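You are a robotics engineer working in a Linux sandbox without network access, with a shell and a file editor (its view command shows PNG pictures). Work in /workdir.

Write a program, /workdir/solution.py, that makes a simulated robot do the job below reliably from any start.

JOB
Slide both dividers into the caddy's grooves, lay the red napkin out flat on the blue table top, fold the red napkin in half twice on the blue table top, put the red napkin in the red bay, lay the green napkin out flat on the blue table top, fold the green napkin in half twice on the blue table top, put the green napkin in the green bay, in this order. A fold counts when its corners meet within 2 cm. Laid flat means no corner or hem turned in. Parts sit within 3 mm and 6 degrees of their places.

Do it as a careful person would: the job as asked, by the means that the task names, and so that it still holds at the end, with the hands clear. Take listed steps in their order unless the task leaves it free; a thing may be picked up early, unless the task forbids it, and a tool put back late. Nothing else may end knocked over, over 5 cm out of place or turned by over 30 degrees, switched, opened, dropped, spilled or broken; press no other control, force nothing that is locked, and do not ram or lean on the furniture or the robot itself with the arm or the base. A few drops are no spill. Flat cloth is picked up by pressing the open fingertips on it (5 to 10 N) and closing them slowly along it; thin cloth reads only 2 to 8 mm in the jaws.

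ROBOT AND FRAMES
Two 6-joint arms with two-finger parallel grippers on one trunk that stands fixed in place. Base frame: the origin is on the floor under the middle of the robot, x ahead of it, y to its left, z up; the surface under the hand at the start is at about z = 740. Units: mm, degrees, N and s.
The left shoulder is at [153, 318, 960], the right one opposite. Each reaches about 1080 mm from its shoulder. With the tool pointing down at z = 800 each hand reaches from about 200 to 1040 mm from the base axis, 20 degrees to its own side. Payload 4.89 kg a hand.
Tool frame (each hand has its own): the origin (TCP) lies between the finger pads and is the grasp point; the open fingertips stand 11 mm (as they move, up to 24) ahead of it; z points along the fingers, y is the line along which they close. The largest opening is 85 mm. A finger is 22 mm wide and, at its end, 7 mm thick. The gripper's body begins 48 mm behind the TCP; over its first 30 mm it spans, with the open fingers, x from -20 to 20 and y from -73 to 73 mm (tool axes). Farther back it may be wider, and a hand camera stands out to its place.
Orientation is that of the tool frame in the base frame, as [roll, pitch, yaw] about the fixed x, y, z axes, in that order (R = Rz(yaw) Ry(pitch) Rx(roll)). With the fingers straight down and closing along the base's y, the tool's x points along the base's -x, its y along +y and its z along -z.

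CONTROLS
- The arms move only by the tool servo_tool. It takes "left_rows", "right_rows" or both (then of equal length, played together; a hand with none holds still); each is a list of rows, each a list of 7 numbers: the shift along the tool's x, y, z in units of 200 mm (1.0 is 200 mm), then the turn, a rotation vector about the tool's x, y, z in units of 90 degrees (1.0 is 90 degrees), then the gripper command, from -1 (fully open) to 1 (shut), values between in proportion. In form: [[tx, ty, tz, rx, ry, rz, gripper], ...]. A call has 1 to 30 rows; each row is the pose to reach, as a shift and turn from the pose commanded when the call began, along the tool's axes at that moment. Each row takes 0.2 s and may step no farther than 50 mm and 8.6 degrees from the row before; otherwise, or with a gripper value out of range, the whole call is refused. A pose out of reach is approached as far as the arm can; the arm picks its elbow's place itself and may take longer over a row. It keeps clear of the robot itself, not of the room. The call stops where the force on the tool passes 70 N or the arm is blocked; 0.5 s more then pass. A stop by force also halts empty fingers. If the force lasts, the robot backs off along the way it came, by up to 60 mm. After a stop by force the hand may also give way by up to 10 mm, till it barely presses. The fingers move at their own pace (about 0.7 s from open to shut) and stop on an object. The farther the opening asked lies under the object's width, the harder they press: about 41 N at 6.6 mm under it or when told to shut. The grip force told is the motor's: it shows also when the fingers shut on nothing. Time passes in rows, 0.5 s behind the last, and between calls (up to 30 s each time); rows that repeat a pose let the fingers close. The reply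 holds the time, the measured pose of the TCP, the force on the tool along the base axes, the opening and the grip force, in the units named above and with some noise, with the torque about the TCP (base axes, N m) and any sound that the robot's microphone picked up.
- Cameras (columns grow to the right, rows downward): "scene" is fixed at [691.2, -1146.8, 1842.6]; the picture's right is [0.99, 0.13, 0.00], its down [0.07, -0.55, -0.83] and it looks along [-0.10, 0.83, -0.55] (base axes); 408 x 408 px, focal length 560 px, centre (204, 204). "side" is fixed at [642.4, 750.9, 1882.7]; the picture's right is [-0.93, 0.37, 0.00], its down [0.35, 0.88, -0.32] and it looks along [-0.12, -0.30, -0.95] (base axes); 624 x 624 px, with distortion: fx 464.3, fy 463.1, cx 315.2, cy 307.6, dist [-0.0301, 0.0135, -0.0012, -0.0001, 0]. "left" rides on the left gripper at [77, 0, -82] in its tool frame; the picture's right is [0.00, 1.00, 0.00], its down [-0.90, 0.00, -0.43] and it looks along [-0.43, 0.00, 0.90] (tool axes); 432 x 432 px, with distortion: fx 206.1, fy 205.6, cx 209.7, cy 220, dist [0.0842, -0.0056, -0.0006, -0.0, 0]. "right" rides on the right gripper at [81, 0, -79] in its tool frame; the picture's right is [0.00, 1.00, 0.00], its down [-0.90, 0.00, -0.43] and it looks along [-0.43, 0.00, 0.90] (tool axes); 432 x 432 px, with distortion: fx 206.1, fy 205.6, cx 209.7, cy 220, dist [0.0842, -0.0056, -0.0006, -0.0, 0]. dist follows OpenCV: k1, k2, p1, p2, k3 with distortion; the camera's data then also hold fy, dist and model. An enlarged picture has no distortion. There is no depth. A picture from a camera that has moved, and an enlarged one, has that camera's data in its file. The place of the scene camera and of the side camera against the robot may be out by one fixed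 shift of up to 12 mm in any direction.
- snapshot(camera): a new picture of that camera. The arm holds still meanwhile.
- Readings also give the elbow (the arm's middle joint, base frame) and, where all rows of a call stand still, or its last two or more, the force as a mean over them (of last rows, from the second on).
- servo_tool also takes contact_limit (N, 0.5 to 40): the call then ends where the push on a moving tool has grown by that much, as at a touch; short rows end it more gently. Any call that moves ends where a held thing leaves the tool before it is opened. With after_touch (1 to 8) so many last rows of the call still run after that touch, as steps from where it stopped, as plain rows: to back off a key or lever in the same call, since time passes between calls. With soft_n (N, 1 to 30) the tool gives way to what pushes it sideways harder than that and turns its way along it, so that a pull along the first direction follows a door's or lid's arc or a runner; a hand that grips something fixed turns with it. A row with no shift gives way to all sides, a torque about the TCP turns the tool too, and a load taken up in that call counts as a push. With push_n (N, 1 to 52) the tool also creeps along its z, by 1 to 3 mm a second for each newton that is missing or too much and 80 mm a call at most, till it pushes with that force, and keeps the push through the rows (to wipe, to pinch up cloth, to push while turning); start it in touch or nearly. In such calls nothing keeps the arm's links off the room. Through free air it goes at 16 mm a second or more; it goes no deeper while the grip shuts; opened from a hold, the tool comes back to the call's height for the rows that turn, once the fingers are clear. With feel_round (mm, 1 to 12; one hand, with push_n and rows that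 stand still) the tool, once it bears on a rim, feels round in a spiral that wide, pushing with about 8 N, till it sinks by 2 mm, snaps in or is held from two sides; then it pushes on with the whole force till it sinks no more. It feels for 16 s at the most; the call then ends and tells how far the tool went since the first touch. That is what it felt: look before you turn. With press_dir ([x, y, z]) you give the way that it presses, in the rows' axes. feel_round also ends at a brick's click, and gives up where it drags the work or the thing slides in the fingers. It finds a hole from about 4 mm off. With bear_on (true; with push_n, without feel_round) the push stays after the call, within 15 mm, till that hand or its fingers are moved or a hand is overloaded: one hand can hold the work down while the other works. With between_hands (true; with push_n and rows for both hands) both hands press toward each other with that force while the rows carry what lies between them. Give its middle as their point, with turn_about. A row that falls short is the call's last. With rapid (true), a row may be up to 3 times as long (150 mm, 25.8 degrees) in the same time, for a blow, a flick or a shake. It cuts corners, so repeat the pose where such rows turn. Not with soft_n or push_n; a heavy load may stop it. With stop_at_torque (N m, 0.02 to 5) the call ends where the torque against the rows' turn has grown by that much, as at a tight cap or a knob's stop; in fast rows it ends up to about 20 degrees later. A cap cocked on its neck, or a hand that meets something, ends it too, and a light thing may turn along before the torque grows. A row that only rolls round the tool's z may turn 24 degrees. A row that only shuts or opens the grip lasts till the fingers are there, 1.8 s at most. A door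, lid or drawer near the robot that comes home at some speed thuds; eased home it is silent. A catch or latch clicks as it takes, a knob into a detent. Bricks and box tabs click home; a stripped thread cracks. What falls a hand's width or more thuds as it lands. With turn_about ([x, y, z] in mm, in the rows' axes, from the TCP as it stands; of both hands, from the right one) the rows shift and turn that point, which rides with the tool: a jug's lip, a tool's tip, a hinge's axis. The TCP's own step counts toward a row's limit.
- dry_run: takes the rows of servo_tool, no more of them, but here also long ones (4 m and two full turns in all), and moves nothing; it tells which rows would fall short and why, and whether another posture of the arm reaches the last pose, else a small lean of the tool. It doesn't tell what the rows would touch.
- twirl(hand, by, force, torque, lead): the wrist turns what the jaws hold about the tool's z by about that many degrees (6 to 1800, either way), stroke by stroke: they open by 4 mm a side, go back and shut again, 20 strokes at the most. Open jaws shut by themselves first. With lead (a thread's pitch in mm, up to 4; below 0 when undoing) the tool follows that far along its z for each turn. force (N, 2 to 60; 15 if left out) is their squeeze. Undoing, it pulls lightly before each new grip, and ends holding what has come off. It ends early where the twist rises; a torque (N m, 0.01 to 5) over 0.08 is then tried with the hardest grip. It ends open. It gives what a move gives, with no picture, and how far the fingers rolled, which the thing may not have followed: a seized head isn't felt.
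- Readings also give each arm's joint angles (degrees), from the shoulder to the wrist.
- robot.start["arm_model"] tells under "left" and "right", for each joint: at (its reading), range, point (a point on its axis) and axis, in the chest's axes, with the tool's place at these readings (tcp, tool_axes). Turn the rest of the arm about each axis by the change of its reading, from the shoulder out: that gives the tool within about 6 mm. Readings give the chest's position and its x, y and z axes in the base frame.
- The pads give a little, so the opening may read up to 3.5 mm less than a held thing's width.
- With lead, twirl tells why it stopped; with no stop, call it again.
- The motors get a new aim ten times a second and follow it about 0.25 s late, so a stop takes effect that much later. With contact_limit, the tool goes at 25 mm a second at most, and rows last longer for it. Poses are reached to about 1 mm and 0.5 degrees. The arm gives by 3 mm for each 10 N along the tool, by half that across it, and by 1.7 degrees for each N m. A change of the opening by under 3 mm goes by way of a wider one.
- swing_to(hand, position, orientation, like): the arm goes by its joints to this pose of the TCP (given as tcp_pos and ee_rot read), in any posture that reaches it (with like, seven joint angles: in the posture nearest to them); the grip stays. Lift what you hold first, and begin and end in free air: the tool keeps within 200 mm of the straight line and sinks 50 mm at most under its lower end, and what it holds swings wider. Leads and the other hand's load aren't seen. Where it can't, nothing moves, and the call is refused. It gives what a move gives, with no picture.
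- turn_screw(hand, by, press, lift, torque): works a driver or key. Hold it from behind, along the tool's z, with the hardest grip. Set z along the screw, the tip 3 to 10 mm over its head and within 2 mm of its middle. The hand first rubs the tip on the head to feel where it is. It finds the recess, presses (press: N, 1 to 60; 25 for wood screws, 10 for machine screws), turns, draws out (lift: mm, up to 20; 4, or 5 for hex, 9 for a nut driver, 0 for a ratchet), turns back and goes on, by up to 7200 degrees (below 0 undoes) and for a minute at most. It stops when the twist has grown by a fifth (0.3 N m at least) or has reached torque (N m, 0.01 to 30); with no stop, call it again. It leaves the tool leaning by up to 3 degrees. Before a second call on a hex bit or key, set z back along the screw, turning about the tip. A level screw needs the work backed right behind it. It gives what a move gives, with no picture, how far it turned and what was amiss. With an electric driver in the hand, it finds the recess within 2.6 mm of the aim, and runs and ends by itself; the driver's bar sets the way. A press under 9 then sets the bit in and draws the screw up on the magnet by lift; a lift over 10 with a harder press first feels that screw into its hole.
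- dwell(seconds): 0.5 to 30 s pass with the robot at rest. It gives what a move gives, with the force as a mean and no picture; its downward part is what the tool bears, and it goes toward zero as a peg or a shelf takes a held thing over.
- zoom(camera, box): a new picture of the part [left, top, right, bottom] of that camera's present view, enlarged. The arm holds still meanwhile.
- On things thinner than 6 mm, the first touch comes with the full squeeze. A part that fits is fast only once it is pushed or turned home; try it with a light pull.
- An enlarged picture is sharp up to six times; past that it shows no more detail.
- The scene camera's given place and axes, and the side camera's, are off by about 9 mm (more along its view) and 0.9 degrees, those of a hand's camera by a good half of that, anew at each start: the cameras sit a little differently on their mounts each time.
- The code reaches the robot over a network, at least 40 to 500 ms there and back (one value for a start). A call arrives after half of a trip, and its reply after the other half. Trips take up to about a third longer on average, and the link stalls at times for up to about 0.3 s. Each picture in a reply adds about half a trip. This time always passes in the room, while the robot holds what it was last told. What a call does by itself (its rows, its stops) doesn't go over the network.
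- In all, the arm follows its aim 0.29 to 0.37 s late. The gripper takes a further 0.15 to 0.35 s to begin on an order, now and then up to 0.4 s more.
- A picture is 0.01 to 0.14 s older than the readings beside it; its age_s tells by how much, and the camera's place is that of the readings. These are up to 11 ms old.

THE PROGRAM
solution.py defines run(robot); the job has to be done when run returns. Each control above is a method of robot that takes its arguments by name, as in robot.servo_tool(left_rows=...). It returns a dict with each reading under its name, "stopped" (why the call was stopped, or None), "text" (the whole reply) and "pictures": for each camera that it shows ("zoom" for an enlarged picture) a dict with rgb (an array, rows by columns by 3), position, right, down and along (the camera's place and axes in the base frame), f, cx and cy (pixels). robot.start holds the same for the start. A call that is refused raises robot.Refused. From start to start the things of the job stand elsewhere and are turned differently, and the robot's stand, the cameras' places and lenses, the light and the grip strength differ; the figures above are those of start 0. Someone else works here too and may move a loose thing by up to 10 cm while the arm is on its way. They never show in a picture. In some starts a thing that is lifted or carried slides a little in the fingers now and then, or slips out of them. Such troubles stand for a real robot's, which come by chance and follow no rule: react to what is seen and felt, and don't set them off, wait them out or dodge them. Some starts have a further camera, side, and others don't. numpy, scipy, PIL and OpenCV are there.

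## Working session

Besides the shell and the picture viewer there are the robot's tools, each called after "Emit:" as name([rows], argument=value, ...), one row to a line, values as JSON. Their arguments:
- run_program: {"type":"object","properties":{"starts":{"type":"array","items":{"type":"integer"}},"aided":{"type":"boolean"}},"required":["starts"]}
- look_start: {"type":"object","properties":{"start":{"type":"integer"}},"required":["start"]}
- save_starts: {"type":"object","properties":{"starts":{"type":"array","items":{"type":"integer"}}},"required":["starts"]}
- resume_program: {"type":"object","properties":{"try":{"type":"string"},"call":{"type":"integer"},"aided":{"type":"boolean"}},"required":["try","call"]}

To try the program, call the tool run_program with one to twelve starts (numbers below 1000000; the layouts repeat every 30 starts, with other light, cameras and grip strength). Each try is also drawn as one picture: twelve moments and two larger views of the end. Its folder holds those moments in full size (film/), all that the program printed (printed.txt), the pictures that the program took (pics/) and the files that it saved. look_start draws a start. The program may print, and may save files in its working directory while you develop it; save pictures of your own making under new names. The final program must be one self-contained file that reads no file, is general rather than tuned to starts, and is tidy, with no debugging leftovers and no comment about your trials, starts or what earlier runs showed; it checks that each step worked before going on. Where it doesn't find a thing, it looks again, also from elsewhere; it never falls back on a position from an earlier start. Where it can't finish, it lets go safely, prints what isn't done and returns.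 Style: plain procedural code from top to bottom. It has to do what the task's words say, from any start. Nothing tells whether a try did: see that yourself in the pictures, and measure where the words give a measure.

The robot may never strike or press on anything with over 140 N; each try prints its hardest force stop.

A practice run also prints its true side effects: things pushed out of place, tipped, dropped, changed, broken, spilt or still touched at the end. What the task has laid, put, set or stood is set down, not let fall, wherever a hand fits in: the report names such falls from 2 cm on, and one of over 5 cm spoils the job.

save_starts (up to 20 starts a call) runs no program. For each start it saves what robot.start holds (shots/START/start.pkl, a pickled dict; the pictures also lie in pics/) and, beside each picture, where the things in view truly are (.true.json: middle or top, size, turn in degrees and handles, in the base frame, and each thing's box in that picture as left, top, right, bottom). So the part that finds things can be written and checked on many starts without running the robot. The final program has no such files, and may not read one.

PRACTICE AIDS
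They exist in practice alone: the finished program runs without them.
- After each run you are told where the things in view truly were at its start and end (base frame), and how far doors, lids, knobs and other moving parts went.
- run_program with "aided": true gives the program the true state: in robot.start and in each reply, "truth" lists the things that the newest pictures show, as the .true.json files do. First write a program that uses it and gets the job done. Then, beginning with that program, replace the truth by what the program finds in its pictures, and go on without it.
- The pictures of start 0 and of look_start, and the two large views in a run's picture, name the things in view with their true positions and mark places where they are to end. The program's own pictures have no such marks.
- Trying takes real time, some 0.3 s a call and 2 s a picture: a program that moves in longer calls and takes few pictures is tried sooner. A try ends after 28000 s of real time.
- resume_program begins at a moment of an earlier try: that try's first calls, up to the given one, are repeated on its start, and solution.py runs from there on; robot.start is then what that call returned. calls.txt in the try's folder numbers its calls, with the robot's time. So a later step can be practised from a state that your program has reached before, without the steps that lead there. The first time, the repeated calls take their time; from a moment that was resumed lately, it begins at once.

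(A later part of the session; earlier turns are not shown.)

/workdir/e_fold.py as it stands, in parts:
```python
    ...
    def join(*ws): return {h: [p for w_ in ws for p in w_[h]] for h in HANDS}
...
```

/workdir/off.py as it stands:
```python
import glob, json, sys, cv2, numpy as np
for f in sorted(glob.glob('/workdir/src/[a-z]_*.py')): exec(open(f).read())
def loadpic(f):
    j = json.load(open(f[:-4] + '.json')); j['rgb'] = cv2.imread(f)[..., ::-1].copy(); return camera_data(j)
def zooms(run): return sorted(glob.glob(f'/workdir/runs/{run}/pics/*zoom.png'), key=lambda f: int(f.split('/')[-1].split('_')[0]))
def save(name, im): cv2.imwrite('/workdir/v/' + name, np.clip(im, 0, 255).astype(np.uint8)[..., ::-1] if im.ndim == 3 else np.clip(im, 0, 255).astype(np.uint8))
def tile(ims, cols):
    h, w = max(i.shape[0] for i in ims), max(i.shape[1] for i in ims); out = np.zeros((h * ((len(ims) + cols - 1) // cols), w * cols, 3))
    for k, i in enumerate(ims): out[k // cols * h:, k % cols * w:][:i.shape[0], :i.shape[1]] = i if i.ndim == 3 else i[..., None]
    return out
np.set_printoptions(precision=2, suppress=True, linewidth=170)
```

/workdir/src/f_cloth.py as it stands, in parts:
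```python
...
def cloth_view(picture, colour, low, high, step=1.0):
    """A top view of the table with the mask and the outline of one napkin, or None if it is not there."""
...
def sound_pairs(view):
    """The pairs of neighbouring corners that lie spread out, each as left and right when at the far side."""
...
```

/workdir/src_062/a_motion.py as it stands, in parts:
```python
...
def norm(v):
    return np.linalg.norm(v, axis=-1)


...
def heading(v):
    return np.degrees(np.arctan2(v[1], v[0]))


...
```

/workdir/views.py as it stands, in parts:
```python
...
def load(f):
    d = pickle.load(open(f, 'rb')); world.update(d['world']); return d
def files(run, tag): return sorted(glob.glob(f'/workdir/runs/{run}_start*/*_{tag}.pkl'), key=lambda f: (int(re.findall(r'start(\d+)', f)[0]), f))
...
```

View /workdir/v/a.png

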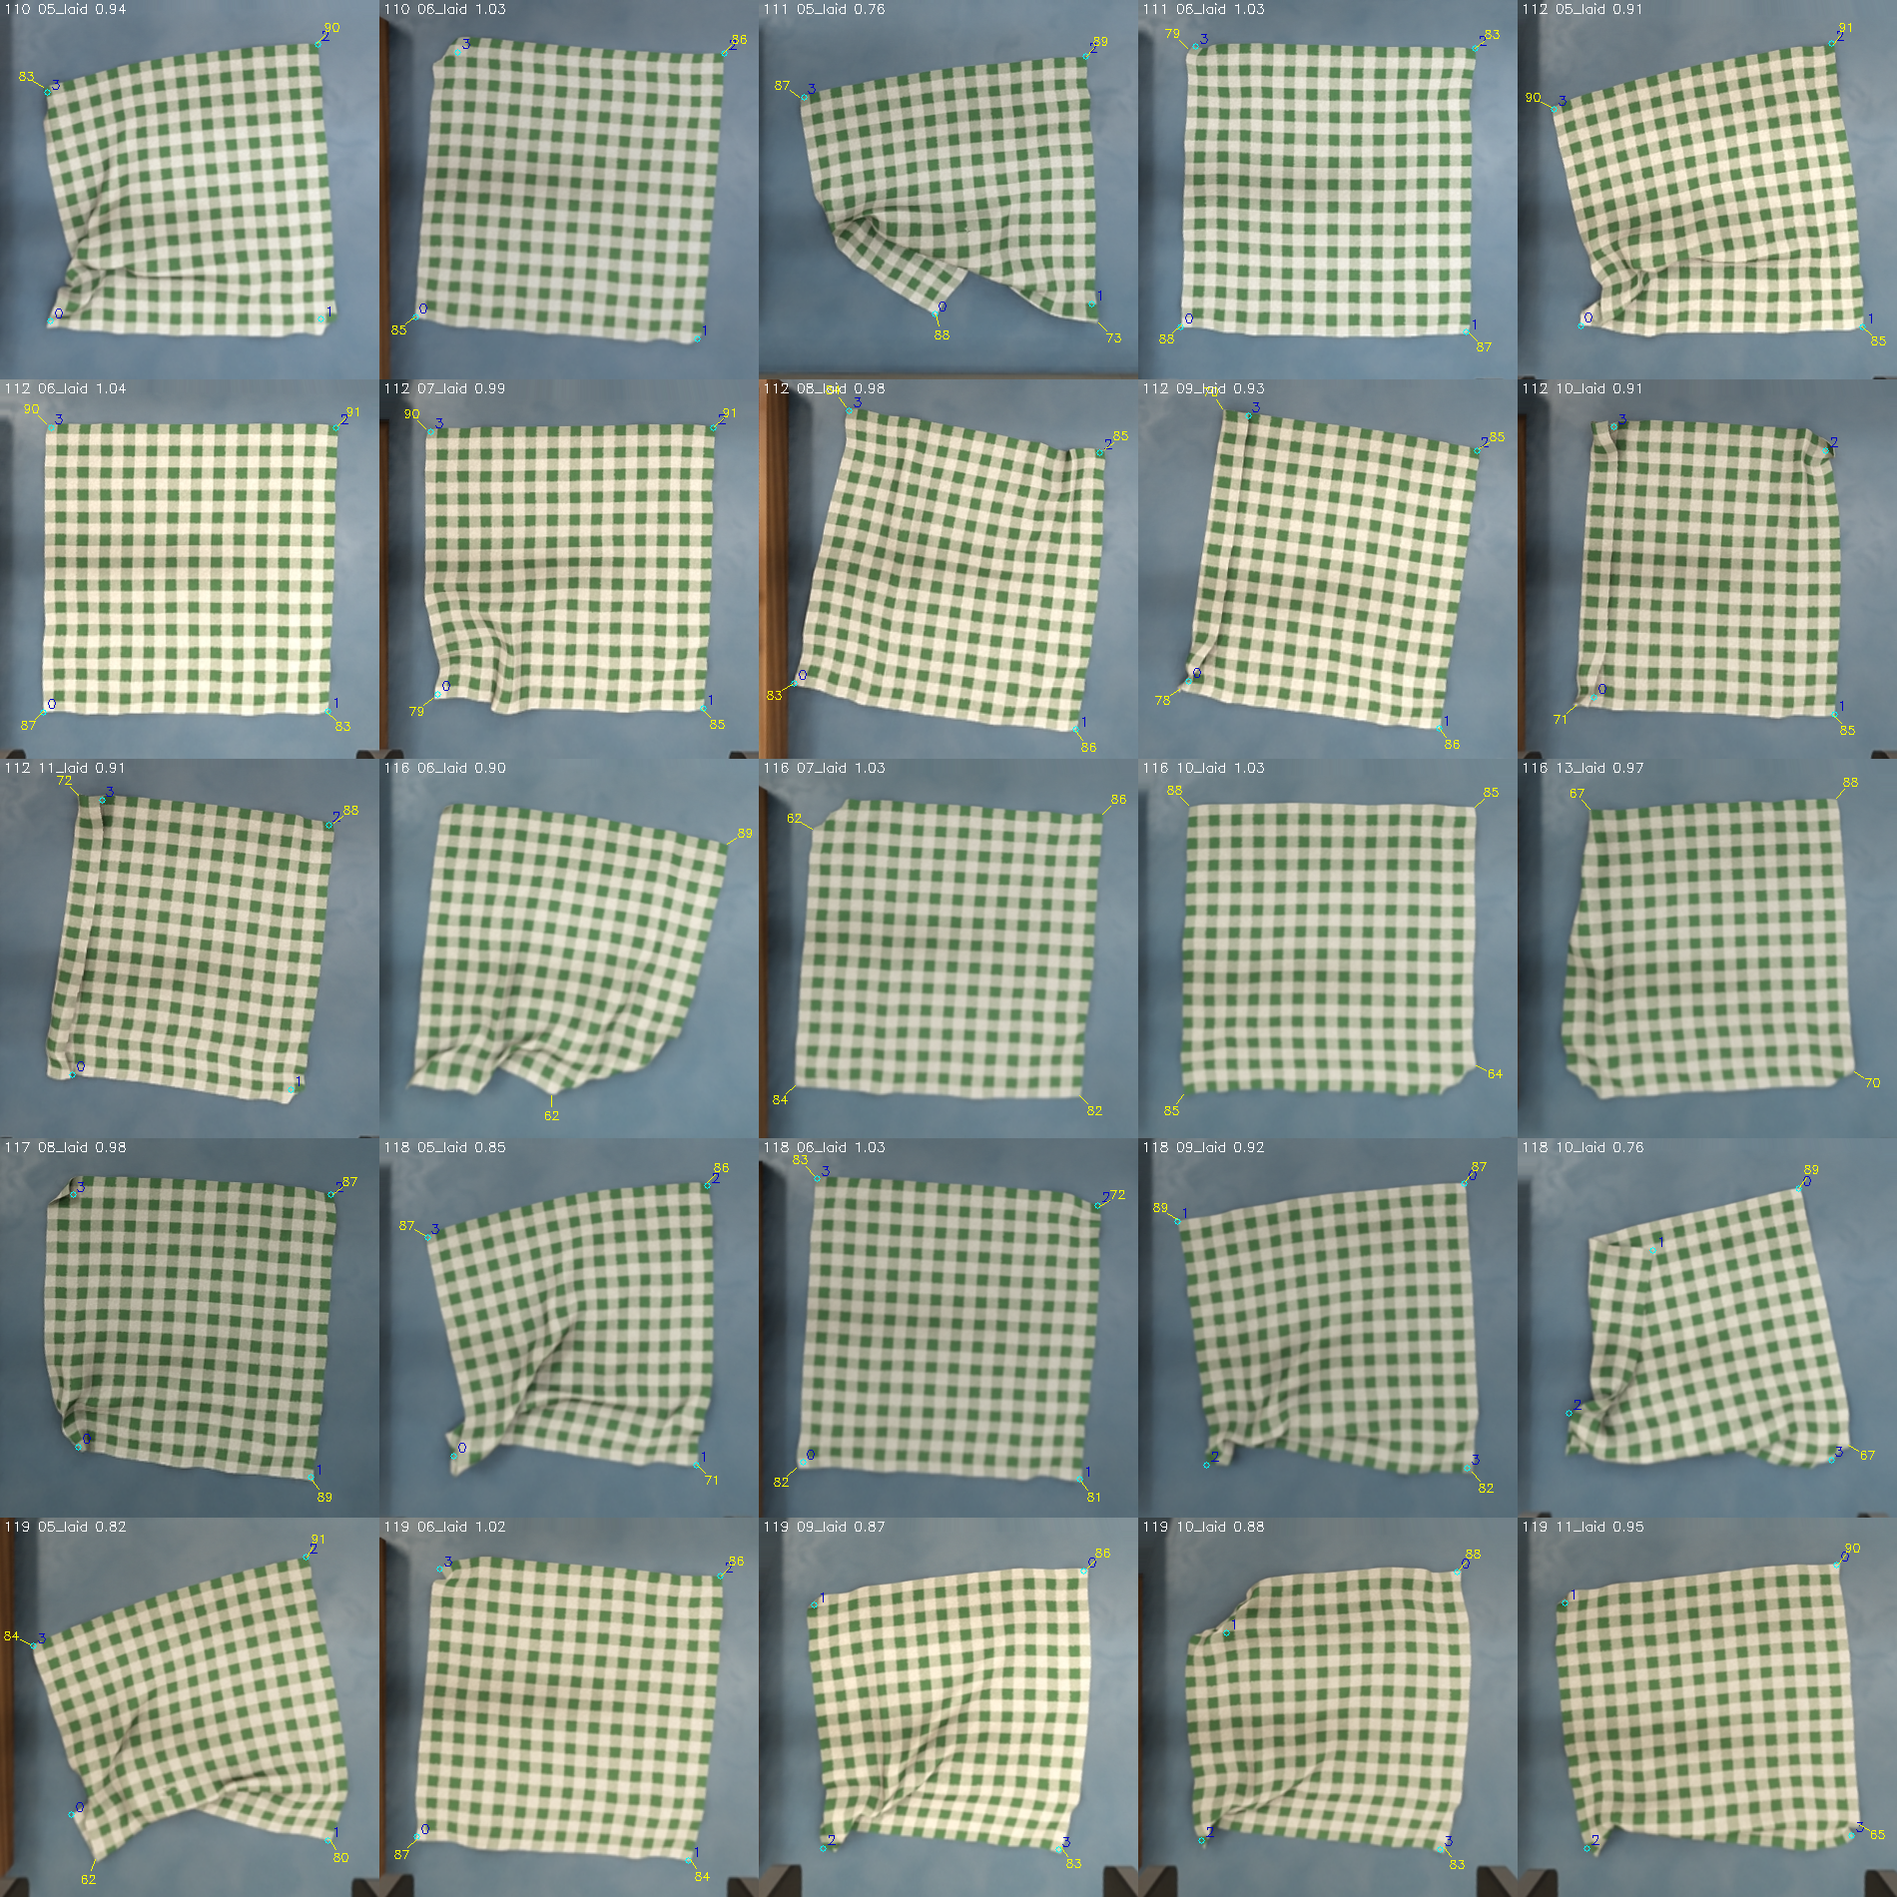

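```bash
cd /workdir; for r in 058 059 060 061 062; do echo == $r; python brief.py $r | cut -c1-900; done
```

```text
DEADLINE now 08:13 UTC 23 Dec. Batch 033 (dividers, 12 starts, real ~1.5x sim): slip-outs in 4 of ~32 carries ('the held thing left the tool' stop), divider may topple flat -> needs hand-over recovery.
Divider pivots in jaws (<6 N at one end) -> 12 deg trap. Held/seated divider hides felt inner edges -> measure caddy with empty hand above the middle. Table touch with shut fingers gave one 70 N spike -> dropped (table z=740 always).
Arm static error up to 1-3 mm after a move (no ringing), settle needs a loop. Overexposed cameras exist (start 3 left).
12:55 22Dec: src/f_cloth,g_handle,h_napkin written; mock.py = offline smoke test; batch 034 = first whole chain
== 058
#60r 01_heap@149:.33 g62/22 02_kite:.25 L346 [ 66. 131.] 03_tria:.48 04_laid:1.02 r39 c0 c3 07_laid:.98 r66 c3 c3 10_laid:1.04 r0 c1 c2 c11 14_side:.27 h2.0 I c9 16_side:.26 h2.5 U2.5^12 c27 c1
#61r 01_heap@179:.33 g62/22 02_kite:.34 L349 [179. 117.] 03_tria:.61 04_laid:1.04 r0 c2 c11 07_side:.25 h10.0 S c27 09_side:.31 h0.5 I c19 11_side:.31 h1.5 U1.7^12 c16 13_side:.34 h2.8 U1.5^7 c12 15_laid:1.03 r0 c2 c1 c0 c11 20_side:.25 h1.0 I c4 22_flat:1.03 r0
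#62r 01_heap@145:.33 g62/22 02_kite:.31 L341 [ 83. 149.] 03_tria:.4 PUT PUT 
#62g 04_heap@253:.26 05_draw:.32 g62/22 06_kite:.28 L348 [60. 96.] 07_tria:.51
#63r 01_heap@158:.33 02_draw:.39 g62/22 03_kite:.23 L319 [ 82. 109.] 04_tria:.56 05_laid:1.02 r33 c3 c1 08_laid:.75 r553 c16 10_side:.26 h6.5 S c18 12_side:.29 h6.8 S c13 14_side:.33 h5.5 S c11 16_side:.37 h5.2 S c8 c2
#64r 01_heap@145:.33 02_draw:.39 g62/22 03_kite:.24 L328 [ 82. 135.] 04_tria:.57 05_laid:1.0 r32 c1 c1 08_laid:1.03 r5 c3 c5 c1 c2 13_flat:1.03 r6 14_stri@380:.53 <4,9> STOP:slip 15_alon:.47 s1.9 16_pack:.27 <<22>>
#65r 01_heap@191:.33 02_draw:.39 g62/22 03_kite:.19 L289 [0. 0.] g40/40 04_kite:.18 L291 [78. 99.] g62/22 05_kite:.29 L338 [137.  45.]
#66r 01_heap@159:.33 g62/22 02_kite:.28 L346 [ 78. 140.] 03_tria:.58 04_laid:1.02 r24 c1 c2 c4 c3 09_flat:1.02 r22 10_stri@322:.53 <4,12> STOP:slip 11_alon:.48 s2.3 12_pack:.27 <<12>> STOP:slip 13_edge:.24 s3.9 14_bay:None <<17>> 
#66g
#67r 01_heap@195:.33 g62/22 02_kite:.29 L337 [114. 134.] 03_tria:.57 04_laid:1.02 r4 c1 c2 c10 08_side:.27 h2.8 I c9 10_side:.27 h3.2 U2.2^8 c9 c3 13_laid:1.03 r7 c8 15_side:.27 h3.2 I c3 c4 c1 c3 20_flat:1.02 r7
#68r 01_heap@136:.33 g62/22 02_kite:.34 L346 [ 87. 151.] 03_tria:.45 04_laid:1.03 r1 c2 c23 07_side:.24 h1.0 I c13 09_side:.25 h3.2 U1.6^8 c4 c0 c1 13_flat:1.05 r0 14_stri@341:.54 <2,7> STOP:slip 15_alon:.49 s2.0 16_pack:.27 <<6>> STOP:slip 17_edge:.25 s3.9
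#69r 01_heap@138:.33 02_draw:.35 g62/22 03_kite:.27 L320 [102. 105.] 04_tria:.54 05_laid:1.01 r29 c5 c22 08_side:.24 h1.2 I c10 10_side:.25 h5.2 S c22 12_side:.3 h0.5 U1.7^8 c5 c8 15_side:.19 h0.5 I c5 c2 18_flat:1.03 r0 19_stri@412:.53 <5,8> STOP:slip 20_alon:.48 s1.9
#70r 01_heap@154:.33 02_draw:.39 g62/22 03_kite:.28 L336 [108. 116.] 04_tria:.53 05_laid:1.0 r32 c3 c35 08_side:.24 h1.2 I c4 STOP:force 10_laid:.96 r103 c6 c1 13_laid:1.0 r20 c4 c3 c9 17_side:.26 h2.2 I c9 19_side:.25 h1.8 U1.6^8 c11 c5
#71r 01_heap@148:.33 02_draw:.34 g62/22 03_kite:.29 L347 [ 90. 113.] 04_tria:.41 PUT PUT 
#71g 05_heap@279:.26 06_draw:.32 g62/22 07_kite:.17 L301 [57. 84.] g62/22 08_kite:.25 L350 [72. 81.]
== 059

== 060
#72r 01_heap@353:.33 g22/60 02_kite:.38 L358 [ 89. 167.] 03_tria:.5 04_laid:1.04 PUT 
#72g 05_heap@505:.26 06_draw:.32 g22/60
#73r 01_heap@152:.33 g20/58 02_kite:.24 L296 [0. 0.] PUT 
#73g 03_heap@245:.26 04_draw:.32 g20/58 05_kite:.26 L353 [ 60. 128.] 06_tria:.48 07_laid:.82
#74r 01_heap@152:.33 g18/58 02_kite:.2 L292 [0. 0.] PUT 
#74g 03_heap@277:.26 04_draw:.32 g18/58 05_kite:.25 L364 [ 58. 123.] 06_tria:.59 07_laid:.82
#75r 01_heap@267:.33 g32/50 PUT 
#75g 02_heap@348:.26 03_draw:.31 g32/50 STOP:slip
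#76r 01_heap@179:.33 g22/60 02_kite:.28 L352 [140.  57.] 03_tria:.44 04_laid:.56 PUT 
#76g 05_heap@364:.26 06_draw:.32 g22/60 07_kite:.31 L354 [78. 95.] STOP:slip
#77r 01_heap@155:.33 g20/58 02_kite:.28 L362 [135.  79.] 03_tria:.49 04_laid:.5 PUT 
#77g 05_heap@298:.26 06_draw:.32 g20/58 STOP:slip
#78r 01_heap@458:.33 g18/58 02_kite:.17 L254 [ 88. 114.] PUT 
#78g 03_heap@554:.26
#79r 01_heap@272:.33 g32/50 STOP:slip PUT 
#79g 02_heap@348:.27 03_draw:.32 g32/50
#80r 01_heap@193:.33 g22/60 02_kite:.26 L316 [0. 0.] PUT 
#80g 03_heap@303:.26 04_draw:.32 g22/60 05_kite:.32 L345 [ 93. 111.] 06_tria:.4 07_laid:.82
#81r 01_heap@184:.33 g20/58 02_kite:.21 L250 [0. 0.] PUT 
#81g 03_heap@276:.26 04_draw:.32 g20/58 05_kite:.26 L343 [ 48. 137.] 06_tria:.45 07_laid:.88
#82r 01_heap@152:.33 g18/58 02_kite:.13 L229 [64. 48.] PUT 
#82g 03_heap@263:.26 04_draw:.32 g18/58 05_kite:.25 L332 [37. 37.] 06_tria:.39 07_laid:.78
#83r 01_heap@148:.33 g32/50 STOP:slip PUT 
#83g 02_heap@199:.27 03_draw:.32 g32/50
== 061
#84r 01_heap@150:.33 r217 hems[78. 59.] t0.57/0.34 g62/22/0 02_kite:.24 L334 [ 87. 148.] 03_tria:.55 04_laid:1.03 r0 c1 c7 07_side:.26 h7.0 S c4 c1 c1 11_flat:1.04 r0 12_stri@347:.53 <1,12> STOP:slip 13_alon:.48 s2.3 14_pack:.27 <<3>> 15_edge:.25 s3.8 16_bay:None <<5>> 
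#84g 17_heap@472:.26 r159 hems[98. 81.] t0.18/0.30 18_draw:.32 g16/52/45 19_kite:.23 L360 [ 48. 141.] 20_tria:.55 21_laid:.86 r274 T169 STOP:slip 22_turn:.71 T122 STOP:slip 23_turn:.59 PUT 
     24_heap@653:.6 r402 hems[135.  75.] t0.47/0.73 g58/18/-45 25_kite:.33 L338 [128.  96.] 26_tria:.63 27_laid:1.01 r2 c3 c1 c8 31_side:.26 h3.8 I cNone c13 34_side:.22 h4.5 I c6 36_flat:.85 r353 T173 37_turn:.69 T131 STOP:slip 38_turn:.62 PUT 
     39_heap@907:.62 r339 hems[75. 96.] t0.67/0.66 g16/52/45 40_kite:.23 L334 [42. 42.] 41_tria:.43 PUT 
     42_heap@982:.45 r293 hems[0. 0.] t0.33/0.37 g40/40/0 STOP:force STOP:force PUT
#85r 01_heap@140:.33 r215 hems[78. 59.] t0.59/0.34 g62/22/0 02_kite:.32 L346 [132. 107.] 03_tria:.58 04_laid:1.03 r2 c2 c17 07_side:.27 h1.2 I c8 09_side:.28 h4.0 U1.7^8 c5 c2 c0 13_flat:1.04 r1 14_stri@348:.54 <2,9> STOP:slip 15_alon:.5 STOP:reach leftthe arm would meet the rob PUT 
#85g 16_heap@415:.26 r161 hems[100.  81.] t0.19/0.32 17_draw:.32 g16/52/45 STOP:slip PUT 
     18_heap@469:.26 r141 hems[57. 60.] t0.32/0.29 19_draw:.24 g40/40/0 20_kite:.27 L314 [102.  72.] 21_tria:.65 PUT 
     22_heap@592:.41 r279 hems[36. 42.] t0.36/0.67 g40/40/0 23_kite:.2 L326 [64. 85.] 24_tria:.67 
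     25_heap@693:.69 r311 T152 STOP:slip 26_turn:.65 T11 27_laid:1.04 r0 c2 c3 c2 c7 32_flat:1.04 r0 33_stri@816:.53 <5,8> STOP:slip 34_alon:.48 s2.4 35_pack:.27 <<15>> 36_edge:.25 s4.1 37_bay:None <<19>>
#86r 01_heap@183:.33 r217 hems[76. 59.] t0.57/0.32 g62/22/0 02_kite:.32 L348 [120.  75.] 03_tria:.55 04_laid:1.02 r27 c1 c23 07_side:.25 h1.8 I c10 09_side:.26 h6.0 S c18 11_side:.32 h1.8 U1.6^8 c4 c11 14_side:.26 h6.2 S c13 16_side:.27 h4.0 I c1 c1 19_flat:1.03 r0 20_stri@522:.53 <1,6> STOP:slip 21_alon:.48 s2.1 22_pack:.27 <<11>> 23_edge:.25 s3.2 24_bay:None <<17>> 
#86g 25_heap@668:.26 r159 hems[100.  83.] t0.20/0.30 26_draw:.32 g16/52/45 27_kite:.25 L318 [0. 0.] g40/40/0 28_kite:.26 L320 [58. 45.] 29_tria:.52 
     30_heap@880:.46 r320 hems[285.  37.] t0.17/0.69 g58/18/-45 31_kite:.33 L368 [63. 39.] 32_tria:.4 33_laid:.78 r314 T-86 STOP:slip 34_turn:.68 PUT 
     35_heap@1052:.68 r406 hems[59. 39.] t0.41/0.46 g62/22/0 36_kite:.2 L317 [0. 0.] 37_tria:.38 
     38_heap@1174:.62 r405 hems[0. 0.] t0.44/0.29 g40/40/0 39_kite:.21 L363 [48. 28.] 40_tria:.45
#87r 01_heap@186:.33 r215 hems[78. 59.] t0.57/0.34 g62/22/0 02_kite:.28 L344 [ 93. 117.] 03_tria:.57 04_laid:1.02 r9 c0 c1 c2 c1 09_flat:1.02 r9 10_stri@395:.53 <4,8> STOP:slip 11_alon:.44 STOP:force s36.5 STOP:force PUT STOP:force STOP:force STOP:force 
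#87g 12_heap@518:.26 r159 hems[99. 81.] t0.18/0.29 13_draw:.32 g16/52/45 14_kite:.25 L336 [45. 83.] 15_tria:.43 16_laid:.88 r144 T169 STOP:slip 17_turn:.68 T32 18_turn:.65 T7 19_laid:1.0 r32 c2 c3 c1 c4 24_flat:1.0 r32 25_stri@845:.52 <5,5> STOP:slip 26_alon:.46 s2.2 27_pack:.27 <<13>> 28_edge:.25 s3.8 29_bay:None <<17>>
#88r 01_heap@159:.33 r218 hems[78. 59.] t0.58/0.33 g62/22/0 02_kite:.29 L345 [ 93. 144.] 03_tria:.6 04_laid:1.02 r24 c2 c3 c4 c4 09_flat:1.02 r24 10_stri@337:.53 <2,3> STOP:slip 11_alon:.47 s2.3 12_pack:.27 <<6>> 13_edge:.25 s3.8 14_bay:None <<11>> 
#88g 15_heap@472:.26 r159 hems[98. 81.] t0.18/0.34 16_draw:.32 g16/52/45 17_kite:.22 L334 [0. 0.] 18_tria:.41 19_laid:.94 r138 T174 STOP:slip 20_turn:.73 PUT 21_laid:.73 r319 hems[211. 105.] t0.75/0.77 g58/18/-45 STOP:force 22_kite:.23 L291 [110.  48.] g58/18/-45 23_kite:.14 L283 [0. 0.] g40/40/0 24_kite:.27 L330 [134.  78.] 25_tria:.51 26_laid:1.02 r3 c5 c4 c3 c4 31_flat:1.02 r3 32_stri@954:.52 <7,17> STOP:slip 33_alon:.47 s1.9 34_pack:.27 <<14>> 35_edge:.25 s3.9 36_bay:None <<14>>
#89r 01_heap@356:.33 r210 hems[75. 58.] t0.56/0.33 g62/22/0 02_kite:.3 L347 [120. 161.] 03_tria:.63 04_laid:1.01 r21 c1 c2 c4 c4 09_flat:1.01 r22 10_stri@542:.58 <22,39> STOP:slip 11_alon:.49 s2.3 12_pack:.27 <<54>> 13_edge:.25 s2.8 14_bay:None <<253>> 
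#89g 15_heap@673:.26 r159 hems[98. 81.] t0.21/0.30 16_draw:.32 g16/52/45 17_kite:.2 L309 [0. 0.] g40/40/0 18_kite:.19 L268 [0. 0.] g40/40/0 19_kite:.15 L275 [0. 0.] 20_tria:.43 PUT 
     21_heap@915:.45 r275 hems[137. 135.] t0.71/0.72 g16/52/45 22_kite:.36 L350 [0. 0.] 23_tria:.49 24_laid:1.0 r40 c2 c1 c13 28_side:.25 h2.2 I c8 30_side:.25 h1.8 U1.1^8 c5 c9 33_side:.23 h10.0 S c5 35_flat:1.0 r36 36_stri@1169:.55 <3,6> STOP:slip 37_alon:.45 s2.3 38_pack:.26 <<9>> 39_edge:.25
#90r 01_heap@228:.33 r219 hems[76. 59.] t0.58/0.32 g62/22/0 02_kite:.29 L343 [ 90. 126.] 03_tria:.58 04_laid:1.04 r2 c1 c2 c2 c3 09_flat:1.04 r2 10_stri@409:.53 <6,6> STOP:slip 11_alon:.48 s2.3 12_pack:.28 <<6>> STOP:slip 13_edge:.25 s3.5 14_bay:None <<9>> 
#90g 15_heap@545:.26 r161 hems[100.  80.] t0.19/0.32 16_draw:.31 g16/52/45 17_kite:.28 L330 [45. 36.] 18_tria:.5 19_laid:.91 r164 T164 STOP:slip 20_turn:.68 PUT 
     21_heap@715:.68 r421 hems[185.  64.] t0.52/0.62 g58/18/-45 22_kite:.26 L305 [0. 0.] g40/40/0 23_kite:.22 L303 [30. 33.] g40/40/0 24_kite:.27 L307 [0. 0.] 25_tria:.36 PUT 
     26_heap@904:.41 r276 hems[45. 45.] t0.54/0.41 g40/40/0 27_kite:.29 L330 [0. 0.] 28_tria:.37 PUT 
     29_heap@981:.39 r254 hems[0. 0.] t0.16/0.01 g40/40/0 30_kite:.2 L293 [0. 0.] g40/40/0 STOP:force 31_kite:.19 L305 [0. 0.] STOP:slip g40/40/0 32_kite:.21 L299 [104.  37.] 33_tria:.41 34_laid:.77 r408 T161 STOP:slip 35_turn:.7 PUT
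#91r 01_heap@141:.33 r211 hems[75. 59.] t0.53/0.32 g62/22/0 02_kite:.29 L345 [ 91. 152.] 03_tria:.56 04_laid:.98 r105 T178 STOP:slip 05_turn:.72 T115 06_turn:.67 T119 07_turn:.66 PUT 
     08_heap@314:.66 r344 hems[135.  72.] t0.21/0.69 g58/18/-45 09_kite:.3 L332 [102.  81.] 10_tria:.6 11_laid:1.01 r41 c4 c1 c4 c7 16_side:.24 h5.5 S c8 18_side:.29 h5.0 S c10 20_side:.36 h5.2 S c8 22_flat:.99 r4 23_stri@554:.53 <2,6> STOP:slip 24_alon:.46 STOP:force STOP:force s7.7 25_pack:.27 <<8>> 26_edge:.25 s3.6 27_bay:None <<12>> 
#91g 28_heap@676:.26 r159 hems[98. 81.] t0.16/0.30 29_draw:.32 g16/52/45 30_kite:.26 L366 [ 75. 150.] 31_tria:.37 32_laid:.86 r274 T-81 33_turn:.71 PUT 34_laid:.71 r417 hems[ 90. 201.] t0.60/0.42 g16/52/45 35_kite:.36 L328 [0. 0.] 36_tria:.53 PUT 
     37_heap@904:.53 r360 hems[0. 0.] t0.60/0.08 g40/40/0 38_kite:.29 L297 [0. 0.] g40/40/0 39_kite:.31 L329 [0. 0.] 40_tria:.5 PUT 
     41_heap@1021:.5 r326 hems[0. 0.] t0.61/0.53 g40/40/0 STOP:force 42_kite:.33 L305 [0. 0.] g40/40/0 43_kite:.39 L331 [0. 0.] 44_tria:.48 PUT 
     45_heap@1138:.51 r340 hems[0. 0.] t0.07/0.08 g40/40/0 46_kite:.25 L305 [66. 58.] g62/22/0 47_kite:.39 L329 [0. 0.]
#92r 01_heap@189:.33 r217 hems[78. 59.] t0.53/0.31 g62/22/0 02_kite:.31 L344 [140.  90.] 03_tria:.58 04_laid:.97 r78 T-178 STOP:slip 05_turn:.62 PUT 
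     06_heap@341:.62 r373 hems[0. 0.] t0.54/0.53 g40/40/0 07_kite:.25 L349 [0. 0.] 08_tria:.42 
     09_heap@462:.5 r325 hems[0. 0.] t0.60/0.39 g40/40/0 10_kite:.27 L331 [45. 81.] 11_tria:.28 PUT 
     12_heap@540:.29 r120 hems[18. 36.] t0.22/0.66 g40/40/0 STOP:force 13_kite:.06 L232 [0. 0.] g40/40/0 14_kite:.18 L265 [0. 0.] STOP:slip g40/40/0 15_kite:.2 L278 [0. 0.] 16_tria:.38 
     17_heap@752:.54 r250 hems[0. 0.] t0.54/0.20 g40/40/0 18_kite:.1 L229 [0. 0.] g40/40/0 19_kite:.12 L229 [0. 0.] g40/40/0 20_kite:.3 L300 [0. 0.] 21_tria:.57 PUT 
#92g 22_heap@1021:.26 r157 hems[0. 0.] t0.58/0.38 g40/40/0 23_kite:.32 L344 [ 60. 135.] 24_tria:.71 25_laid:1.0 r17 c10 27_side:.26 h2.5 I c7 c1 c21 31_side:.27 h3.8 I c21 33_side:.27 h3.8 U2.4^8 c26 35_side:.31 h4.5 U2.1^4 c22 c3
#93r 01_heap@235:.33 r210 hems[75. 57.] t0.55/0.33 g62/22/0 02_kite:.18 L323 [0. 0.] 03_tria:.45 
     04_heap@333:.44 r268 hems[54. 39.] t0.26/0.40 g62/22/0 05_kite:.15 L272 [0. 0.] g40/40/0 06_kite:.27 L279 [0. 0.] g40/40/0 07_kite:.21 L311 [0. 0.] 08_tria:.36 PUT 
     09_heap@501:.39 r266 hems[87. 88.] t0.50/0.60 g62/22/0 PUT 
     10_heap@548:.39 r264 hems[103.  84.] t0.42/0.66 g58/18/-45 STOP:force 11_kite:.24 L340 [84. 81.] 12_tria:.41 PUT 
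     13_heap@628:.43 r293 hems[0. 0.] t0.24/0.20 g40/40/0 14_kite:.2 L288 [43. 67.] g40/40/0 15_kite:.21 L292 [0. 0.] g40/40/0 16_kite:.21 L286 [0. 0.] 17_tria:.41 18_laid:1.01 r1 c0 c0 c12 22_side:.23 h3.0 I c22 24_side:.35 h16.2 S c2 c0 27_flat:.87 r2 T178 STOP:slip 28_turn:.74 T-140 29_turn:.74 T-136 STOP:slip 30_turn:.71 T-9 STOP:slip 31_turn:.71 PUT PUT 
#93g 32_heap@1020:.26 r157 hems[98. 81.] t0.18/0.31 33_draw:.31 g16/52/45 34_kite:.21 L332 [33. 66.] 35_tria:.51 36_laid:.97 r65 T175 37_turn:.7 PUT 38_laid:.7 r382 hems[ 43. 276.] t0.69/0.52 g16/52/45 STOP:force 39_kite:.19 L322 [0. 0.]
#94r 01_heap@238:.33 r211 hems[75. 60.] t0.55/0.29 g62/22/0 02_kite:.3 L341 [ 90. 119.] 03_tria:.57 04_laid:1.03 r0 c1 c22 07_side:.23 h1.2 I c6 cNone c2 11_flat:.88 r295 T171 STOP:slip 12_turn:.67 T-130 STOP:slip 13_turn:.6 PUT 
     14_heap@431:.63 r402 hems[ 57. 103.] t0.70/0.39 g16/52/45 15_kite:.21 L311 [60. 77.] g62/22/0 16_kite:.16 L294 [ 30. 132.] g16/52/45 17_kite:.33 L374 [0. 0.] 18_tria:.48 
     19_heap@640:.5 r325 hems[57. 99.] t0.66/0.70 g16/52/45 20_kite:.39 L347 [120.  40.] 21_tria:.52 22_laid:.93 r3 T-14 23_laid:.89 r56 T-168 STOP:slip 24_turn:.69 T-117 STOP:slip 25_turn:.71 T-12 PUT 
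#94g 26_heap@890:.26 r158 hems[97. 81.] t0.16/0.30 27_draw:.32 g16/52/45 28_kite:.29 L359 [37. 76.] 29_tria:.43 30_laid:.88 r132 T170 31_turn:.79 T14 STOP:slip 32_turn:.79 T7 33_laid:1.01 r15 c7 c0 c1 c8 38_side:.24 h3.0 I c1 40_flat:1.01 r13 41_stri@1186:.52 <7,9> STOP:slip 42_alon:.47 s2.6 43_pack:.26 <<6>>
#95r 01_heap@158:.34 r221 hems[76. 60.] t0.58/0.33 g62/22/0 02_kite:.3 L345 [ 81. 138.] 03_tria:.48 04_laid:1.03 r11 c3 c1 c5 c5 09_flat:1.03 r12 10_stri@349:.53 <3,9> STOP:slip 11_alon:.48 s2.3 12_pack:.28 <<9>> 13_edge:.26 s4.1 14_bay:None <<20>> 
#95g 15_heap@482:.27 r162 hems[100.  80.] t0.19/0.32 16_draw:.32 g16/52/45 17_kite:.26 L337 [57. 58.] 18_tria:.41 PUT 
     19_heap@595:.42 r270 hems[30. 45.] t0.03/0.42 g40/40/0 STOP:force STOP:force PUT 
     20_heap@640:.44 r300 hems[40. 57.] t0.09/0.66 g40/40/0 PUT 
     21_heap@727:.45 r307 hems[43. 57.] t0.19/0.69 g40/40/0 PUT 
     22_heap@816:.46 r314 hems[43. 63.] t0.27/0.65 g40/40/0 STOP:force 23_kite:.2 L318 [0. 0.] 24_tria:.37 
     25_heap@940:.52 r107 hems[0. 0.] t0.61/0.59 g40/40/0 STOP:force 26_kite:.24 L305 [0. 0.] g40/40/0 27_kite:.27 L289 [0. 0.] g40/40/0 28_kite:.21 L330 [63. 51.] 29_tria:.46
== 062
#96g 01_heap@180:.26 r159 hems[100.  81.] t0.18/0.32 02_draw:.31 g16/52/45 03_kite:.25 w45 L334 [0. 0.] 04_kite:.22 w180 L334 [96. 69.] 05_kite:.17 w-90 L305 [ 52. 150.] g16/52/45 06_kite:.28 w45 L391 [157.  45.] 07_tria:.48 08_laid:.9 r246 NEAR 09_laid:1.01 r2 c4 c4 c0 c5 14_flat:1.01 r1 15_stri@537:.52 <5,5> STOP:slip 16_alon:.47 a1 r1 [ 1. -2.] s3.3 17_pack:.27 <<11>> STOP:slip 18_edge:.25 a45 [ 2. -2.] s4.4 19_bay:None <<13>> 20_bay:None <<13>> DONE fish2118 PUT fish210
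#97g 01_heap@362:.26 r161 hems[98. 81.] t0.19/0.32 02_draw:.32 g16/52/45 03_kite:.14 w180 L317 [137.  45.] 04_kite:.18 w-90 L324 [ 37. 126.] 05_kite:.22 w45 L315 [135.  93.] g58/18/-45 06_kite:.19 w-45 L350 [0. 0.] 07_kite:.16 w180 L309 [0. 0.] 08_kite:.31 w-90 L366 [0. 0.] 09_tria:.56 10_laid:.89 r67 NEAR 11_laid:.93 r21 FAR STOP:slip PUT 
     12_heap@738:.67 r40 NEAR
#98g 01_heap@183:.26 r160 hems[100.  81.] t0.18/0.33 02_draw:.32 g16/52/45 03_kite:.19 w-90 L301 [ 87. 102.] 04_kite:.27 w45 L329 [63. 43.] 05_kite:.25 w180 L331 [154.  42.] 06_tria:.5 
     07_heap@366:.57 r379 hems[66. 66.] t0.27/0.03 08_draw:.35 g40/40/0 09_kite:.3 w0 L352 [0. 0.] 10_kite:.18 w180 L323 [0. 0.] 11_kite:.21 w-90 L311 [0. 0.] g40/40/0 12_kite:.25 w0 L333 [45. 51.] 13_tria:.45 
     14_heap@606:.53 r329 hems[48. 78.] t0.75/0.68 g40/40/0 15_kite:.24 w0 L269 [0. 0.] 16_kite:.32 w180 L303 [57. 30.] 17_kite:.24 w-90 L302 [0. 0.] g40/40/0 18_kite:.28 w0 L303 [48. 57.]
#99g 01_heap@184:.26 r158 hems[98. 81.] t0.19/0.26 02_draw:.32 g16/52/45 03_kite:.24 w45 L366 [0. 0.] 04_kite:.17 w180 L293 [0. 0.] 05_kite:.19 w-90 L308 [0. 0.] g40/40/0 06_kite:.28 w0 L341 [62. 66.] 07_tria:.3 PUT 
     08_heap@425:.33 r153 hems[48. 93.] t0.71/0.26 g16/52/45 09_kite:.11 w45 L268 [0. 0.] 10_kite:.09 w180 L260 [36. 42.] 11_kite:.04 w-90 L202 [0. 0.] g40/40/0 12_kite:.26 w0 L366 [ 51. 125.] 13_tria:.5 PUT 
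     14_heap@668:.49 r324 hems[0. 0.] t0.71/0.68 g40/40/0 15_kite:.32 w0 L291 [75. 56.] 16_kite:.27 w180 L303 [57. 66.] 17_kite:.18 w-90 L279 [0. 0.]
#100g 01_heap@182:.26 r159 hems[98. 83.] t0.21/0.29 02_draw:.32 g16/52/45 03_kite:.16 w180 L318 [86. 69.] 04_kite:.15 w-90 L295 [61. 67.] 05_kite:.19 w45 L324 [0. 0.] 06_tria:.29 
     07_heap@362:.43 r281 hems[0. 0.] t0.25/0.38 g40/40/0 08_kite:.14 w0 L294 [138.  42.] 09_kite:.12 w180 L279 [ 45. 144.] 10_kite:.1 w-90 L260 [ 42. 114.] g16/52/45 11_kite:.21 w45 L345 [78. 66.] 12_tria:.39 13_laid:.83 r339 NEAR 14_laid:.97 r29 c3 c3 c11 18_side:.25 h10.8 S c11 20_side:.27 h8.8 S c9 22_side:.27 h9.5 S c10 c15 25_side:.23 h8.0
#101g 01_heap@199:.26 r161 hems[100.  83.] t0.20/0.31 02_draw:.32 g16/52/45 STOP:slip PUT 
     03_heap@255:.22 r134 hems[0. 0.] t0.67/0.25 g40/40/0 04_kite:.12 w0 L261 [0. 0.] 05_kite:.09 w180 L231 [0. 0.] 06_kite:.11 w-90 L265 [0. 0.] g40/40/0 07_kite:.25 w0 L340 [30. 89.] 08_kite:.23 w180 L307 [0. 0.] 09_kite:.21 w-90 L327 [0. 0.] 10_tria:.49 
     11_heap@517:.53 r336 hems[0. 0.] t0.54/0.13 g40/40/0 12_kite:.13 w0 L278 [0. 0.] 13_kite:.11 w180 L287 [0. 0.] 14_kite:.13 w-90 L257 [0. 0.] g40/40/0 15_kite:.19 w0 L268 [0. 0.] 16_kite:.29 w180 L288 [0. 0.] 17_kite:.13 w-90 L260 [0. 0.] g40/40/0
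#102g 01_heap@374:.26 r161 hems[100.  83.] t0.19/0.30 02_draw:.32 g16/52/45 03_kite:.16 w45 L287 [0. 0.] 04_kite:.2 w180 L330 [0. 0.] 05_kite:.19 w-90 L312 [0. 0.] g40/40/0 STOP:slip PUT 
     06_heap@545:.26 r160 hems[63. 36.] t0.36/0.25 07_draw:.3 g40/40/0 08_kite:.06 w0 L209 [0. 0.] 09_kite:.08 w180 L246 [ 36. 105.] 10_kite:.13 w-90 L271 [0. 0.] STOP:slip g40/40/0 11_kite:.17 w0 L298 [42. 57.] 12_kite:.22 w180 L296 [62. 59.] 13_kite:.16 w-90 L310 [60. 49.] g62/22/0
#103g 01_heap@200:.26 r161 hems[100.  80.] t0.18/0.31 02_draw:.32 g16/52/45 03_kite:.25 w180 L328 [132.  31.] 04_kite:.17 w-90 L329 [31. 61.] 05_kite:.2 w45 L340 [131.  33.] 06_tria:.3 PUT 
     07_heap@389:.37 r210 hems[98. 62.] t0.20/0.71 g58/18/-45 PUT 
     08_heap@430:.37 r211 hems[0. 0.] t0.25/0.37 g40/40/0 09_kite:.2 w0 L303 [0. 0.] 10_kite:.24 w180 L310 [0. 0.] 11_kite:.21 w-90 L314 [0. 0.] 12_tria:.43 STOP:reach leftthe arm would meet the oth PUT STOP:reach rightthe arm would meet the ot STOP:reach rightthe arm would meet the ot 
     13_heap@573:.44 r197 hems[149. 156.] t0.72/0.76 g16/52/45 14_kite:.28 w45 L312 [0. 0.] 15_kite:.31 w180 L329 [164. 174.] 16_tria:.4 PUT 
     17_heap@711:.55 r272 hems[ 89. 126.] t0.71/0.69 g16/52/45 18_kite:.29 w45 L324 [0. 0.]
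#104g 01_heap@202:.26 r156 hems[100.  81.] t0.21/0.35 02_draw:.32 g62/22/0 03_kite:.22 w-90 L312 [0. 0.] 04_kite:.18 w45 L322 [0. 0.] 05_kite:.29 w180 L339 [72. 63.] 06_tria:.43 
     07_heap@398:.47 r251 hems[227. 164.] t0.56/0.54 g58/18/-45 08_kite:.22 w-45 L315 [0. 0.] 09_kite:.21 w180 L323 [0. 0.] 10_kite:.19 w-90 L321 [0. 0.] 11_tria:.39 
     12_heap@575:.61 r353 hems[161.  75.] t0.59/0.60 g58/18/-45 13_kite:.28 w-45 L321 [0. 0.] 14_kite:.21 w180 L265 [0. 0.] 15_kite:.24 w-90 L315 [0. 0.] 16_tria:.48 STOP:reach leftthe arm would meet the oth PUT STOP:reach rightthe arm would meet the ot STOP:reach rightthe arm would meet the ot 
     17_heap@720:.49 r124 hems[183. 185.] t0.66/0.57 g16/52/45 18_kite:.21 w45 L354 [51. 63.]
#105g 01_heap@169:.26 r158 hems[98. 81.] t0.15/0.33 02_draw:.32 g16/52/45 03_kite:.31 w45 L360 [61. 88.] 04_kite:.19 w180 L310 [0. 0.] 05_kite:.22 w-90 L331 [120.  39.] 06_tria:.46 
     07_heap@336:.58 r252 hems[ 99. 158.] t0.75/0.74 g16/52/45 08_kite:.42 w45 L349 [0. 0.] 09_kite:.35 w180 L322 [0. 0.] 10_kite:.22 w-90 L281 [0. 0.] g40/40/0 11_kite:.35 w0 L292 [ 52. 147.] 12_kite:.28 w180 L265 [46. 51.] 13_kite:.12 w-90 L261 [87. 24.] g62/22/0 14_kite:.1 w0 L221 [0. 0.] 15_kite:.1 w180 L218 [0. 0.] 16_kite:.06 w-90 L182 [0. 0.] 17_tria:.18 PUT 
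     18_heap@712:.41 r284 hems[0. 0.] t0.64/0.56 g40/40/0 19_kite:.32 w0 L297 [0. 0.] 20_kite:.27 w180 L276 [0. 0.]
#106g 01_heap@183:.26 r160 hems[100.  81.] t0.17/0.31 02_draw:.32 g16/52/45 03_kite:.23 w180 L322 [84. 46.] 04_kite:.19 w-90 L309 [ 30. 150.] 05_kite:.26 w45 L363 [ 31. 168.] 06_tria:.48 
     07_heap@361:.53 r355 hems[69. 49.] t0.75/0.77 g62/22/0 08_kite:.08 w0 L230 [0. 0.] 09_kite:.08 w180 L225 [0. 0.] 10_kite:.13 w-90 L269 [31. 46.] g40/40/0 STOP:slip PUT 
     11_heap@491:.21 r127 hems[0. 0.] t0.28/0.20 g40/40/0 12_kite:.07 w0 L224 [0. 0.] PUT 
     13_heap@564:.22 r124 hems[42. 45.] t0.45/0.17 g40/40/0 14_kite:.21 w0 L284 [45. 45.] 15_kite:.23 w180 L277 [0. 0.] 16_kite:.13 w-90 L284 [0. 0.] g40/40/0 17_kite:.18 w0 L336 [0. 0.] 18_kite:.32 w180 L326 [0. 0.] 19_kite:.22 w-90 L317 [0. 0.]
#107g 01_heap@169:.26 r160 hems[100.  81.] t0.20/0.33 02_draw:.32 g16/52/45 STOP:slip PUT 
     03_heap@218:.23 r140 hems[0. 0.] t0.22/0.33 g40/40/0 04_kite:.09 w0 L241 [0. 0.] 05_kite:.1 w180 L258 [0. 0.] 06_kite:.08 w-90 L241 [0. 0.] g40/40/0 07_kite:.17 w0 L293 [65. 34.] 08_kite:.12 w180 L258 [0. 0.] 09_kite:.13 w-90 L267 [0. 0.] g40/40/0 10_kite:.17 w0 L319 [ 42. 102.] 11_tria:.4 12_laid:.96 r26 c5 c20 15_side:.28 h0.8 I c14 17_side:.28 h2.2 U1.5^8 c7 19_side:.29 h0.8 U2.5^4 c16 c5 c26 23_side:.24 h5.2 S c18 25_side:.25 h6.5 S c10 27_side:.24 h4.5 I c17 29_flat:.98 r13 NEAR 30_laid:1.01 r0 c1 c19 33_side:.27 h4.0 I c19 35_side:.35 h4.5
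```

```bash
cd /workdir; cat > /tmp/p.py <<'EOF'
import sys; sys.argv=['x']; __name__='m'; exec(open('/workdir/views.py').read())
from multiprocessing import Pool
def one(f):
    d=load(f)
    if not d['box'] or not d['truth']: return None
    v=cloth_view(d['picture'],d['colour'],d['box'][0],d['box'][1])
    if not v or v['area']<.45: return None
    c=np.array(d['truth'][0],float)
    out=[]
    for p in sound_pairs(v):
        err=[norm(c[:,:2]-k['tip']).min() for k in p]
        ax=heading(p[0]['tip']-p[1]['tip'])
        out.append('[%4d L%d e%d/%d s%d/%d t%.2f/%.2f]'%(ax,norm(p[0]['tip']-p[1]['tip']),*err,p[0]['short'],p[1]['short'],p[0]['true'],p[1]['true']))
    return '%s %.2f %s %s'%(f[14:-4],v['area'],d['truth'][1],' '.join(out))
fs=[f for r in ('061','062','064') for t in ('laid','heap','flat') for f in files(r,t)]
with Pool(8) as P: R=[r for r in P.map(one,fs) if r]
R.sort(key=lambda r: float(r.split()[1]))
print('\n'.join(R))
EOF
python /tmp/p.py; nproc
```

```text
2Traceback (most recent call last):
  File "/tmp/p.py", line 16, in <module>
    with Pool(8) as P: R=[r for r in P.map(one,fs) if r]
                                     ~~~~~^^^^^^^^
    return self._map_async(func, iterable, mapstar, chunksize).get()
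           ~~~~~~~~~~~~~~~~~~~~~~~~~~~~~~~~~~~~~~~~~~~~~~~~~~~~~~~^^
    raise self._value
    put(task)
    ~~~^^^^^^
    self._send_bytes(_ForkingPickler.dumps(obj))
                     ~~~~~~~~~~~~~~~~~~~~~^^^^^
    cls(buf, protocol).dump(obj)
    ~~~~~~~~~~~~~~~~~~~~~~~^^^^^
_pickle.PicklingError: Can't pickle <function one at 0x7ff864b93740>: attribute lookup one on m failed
```

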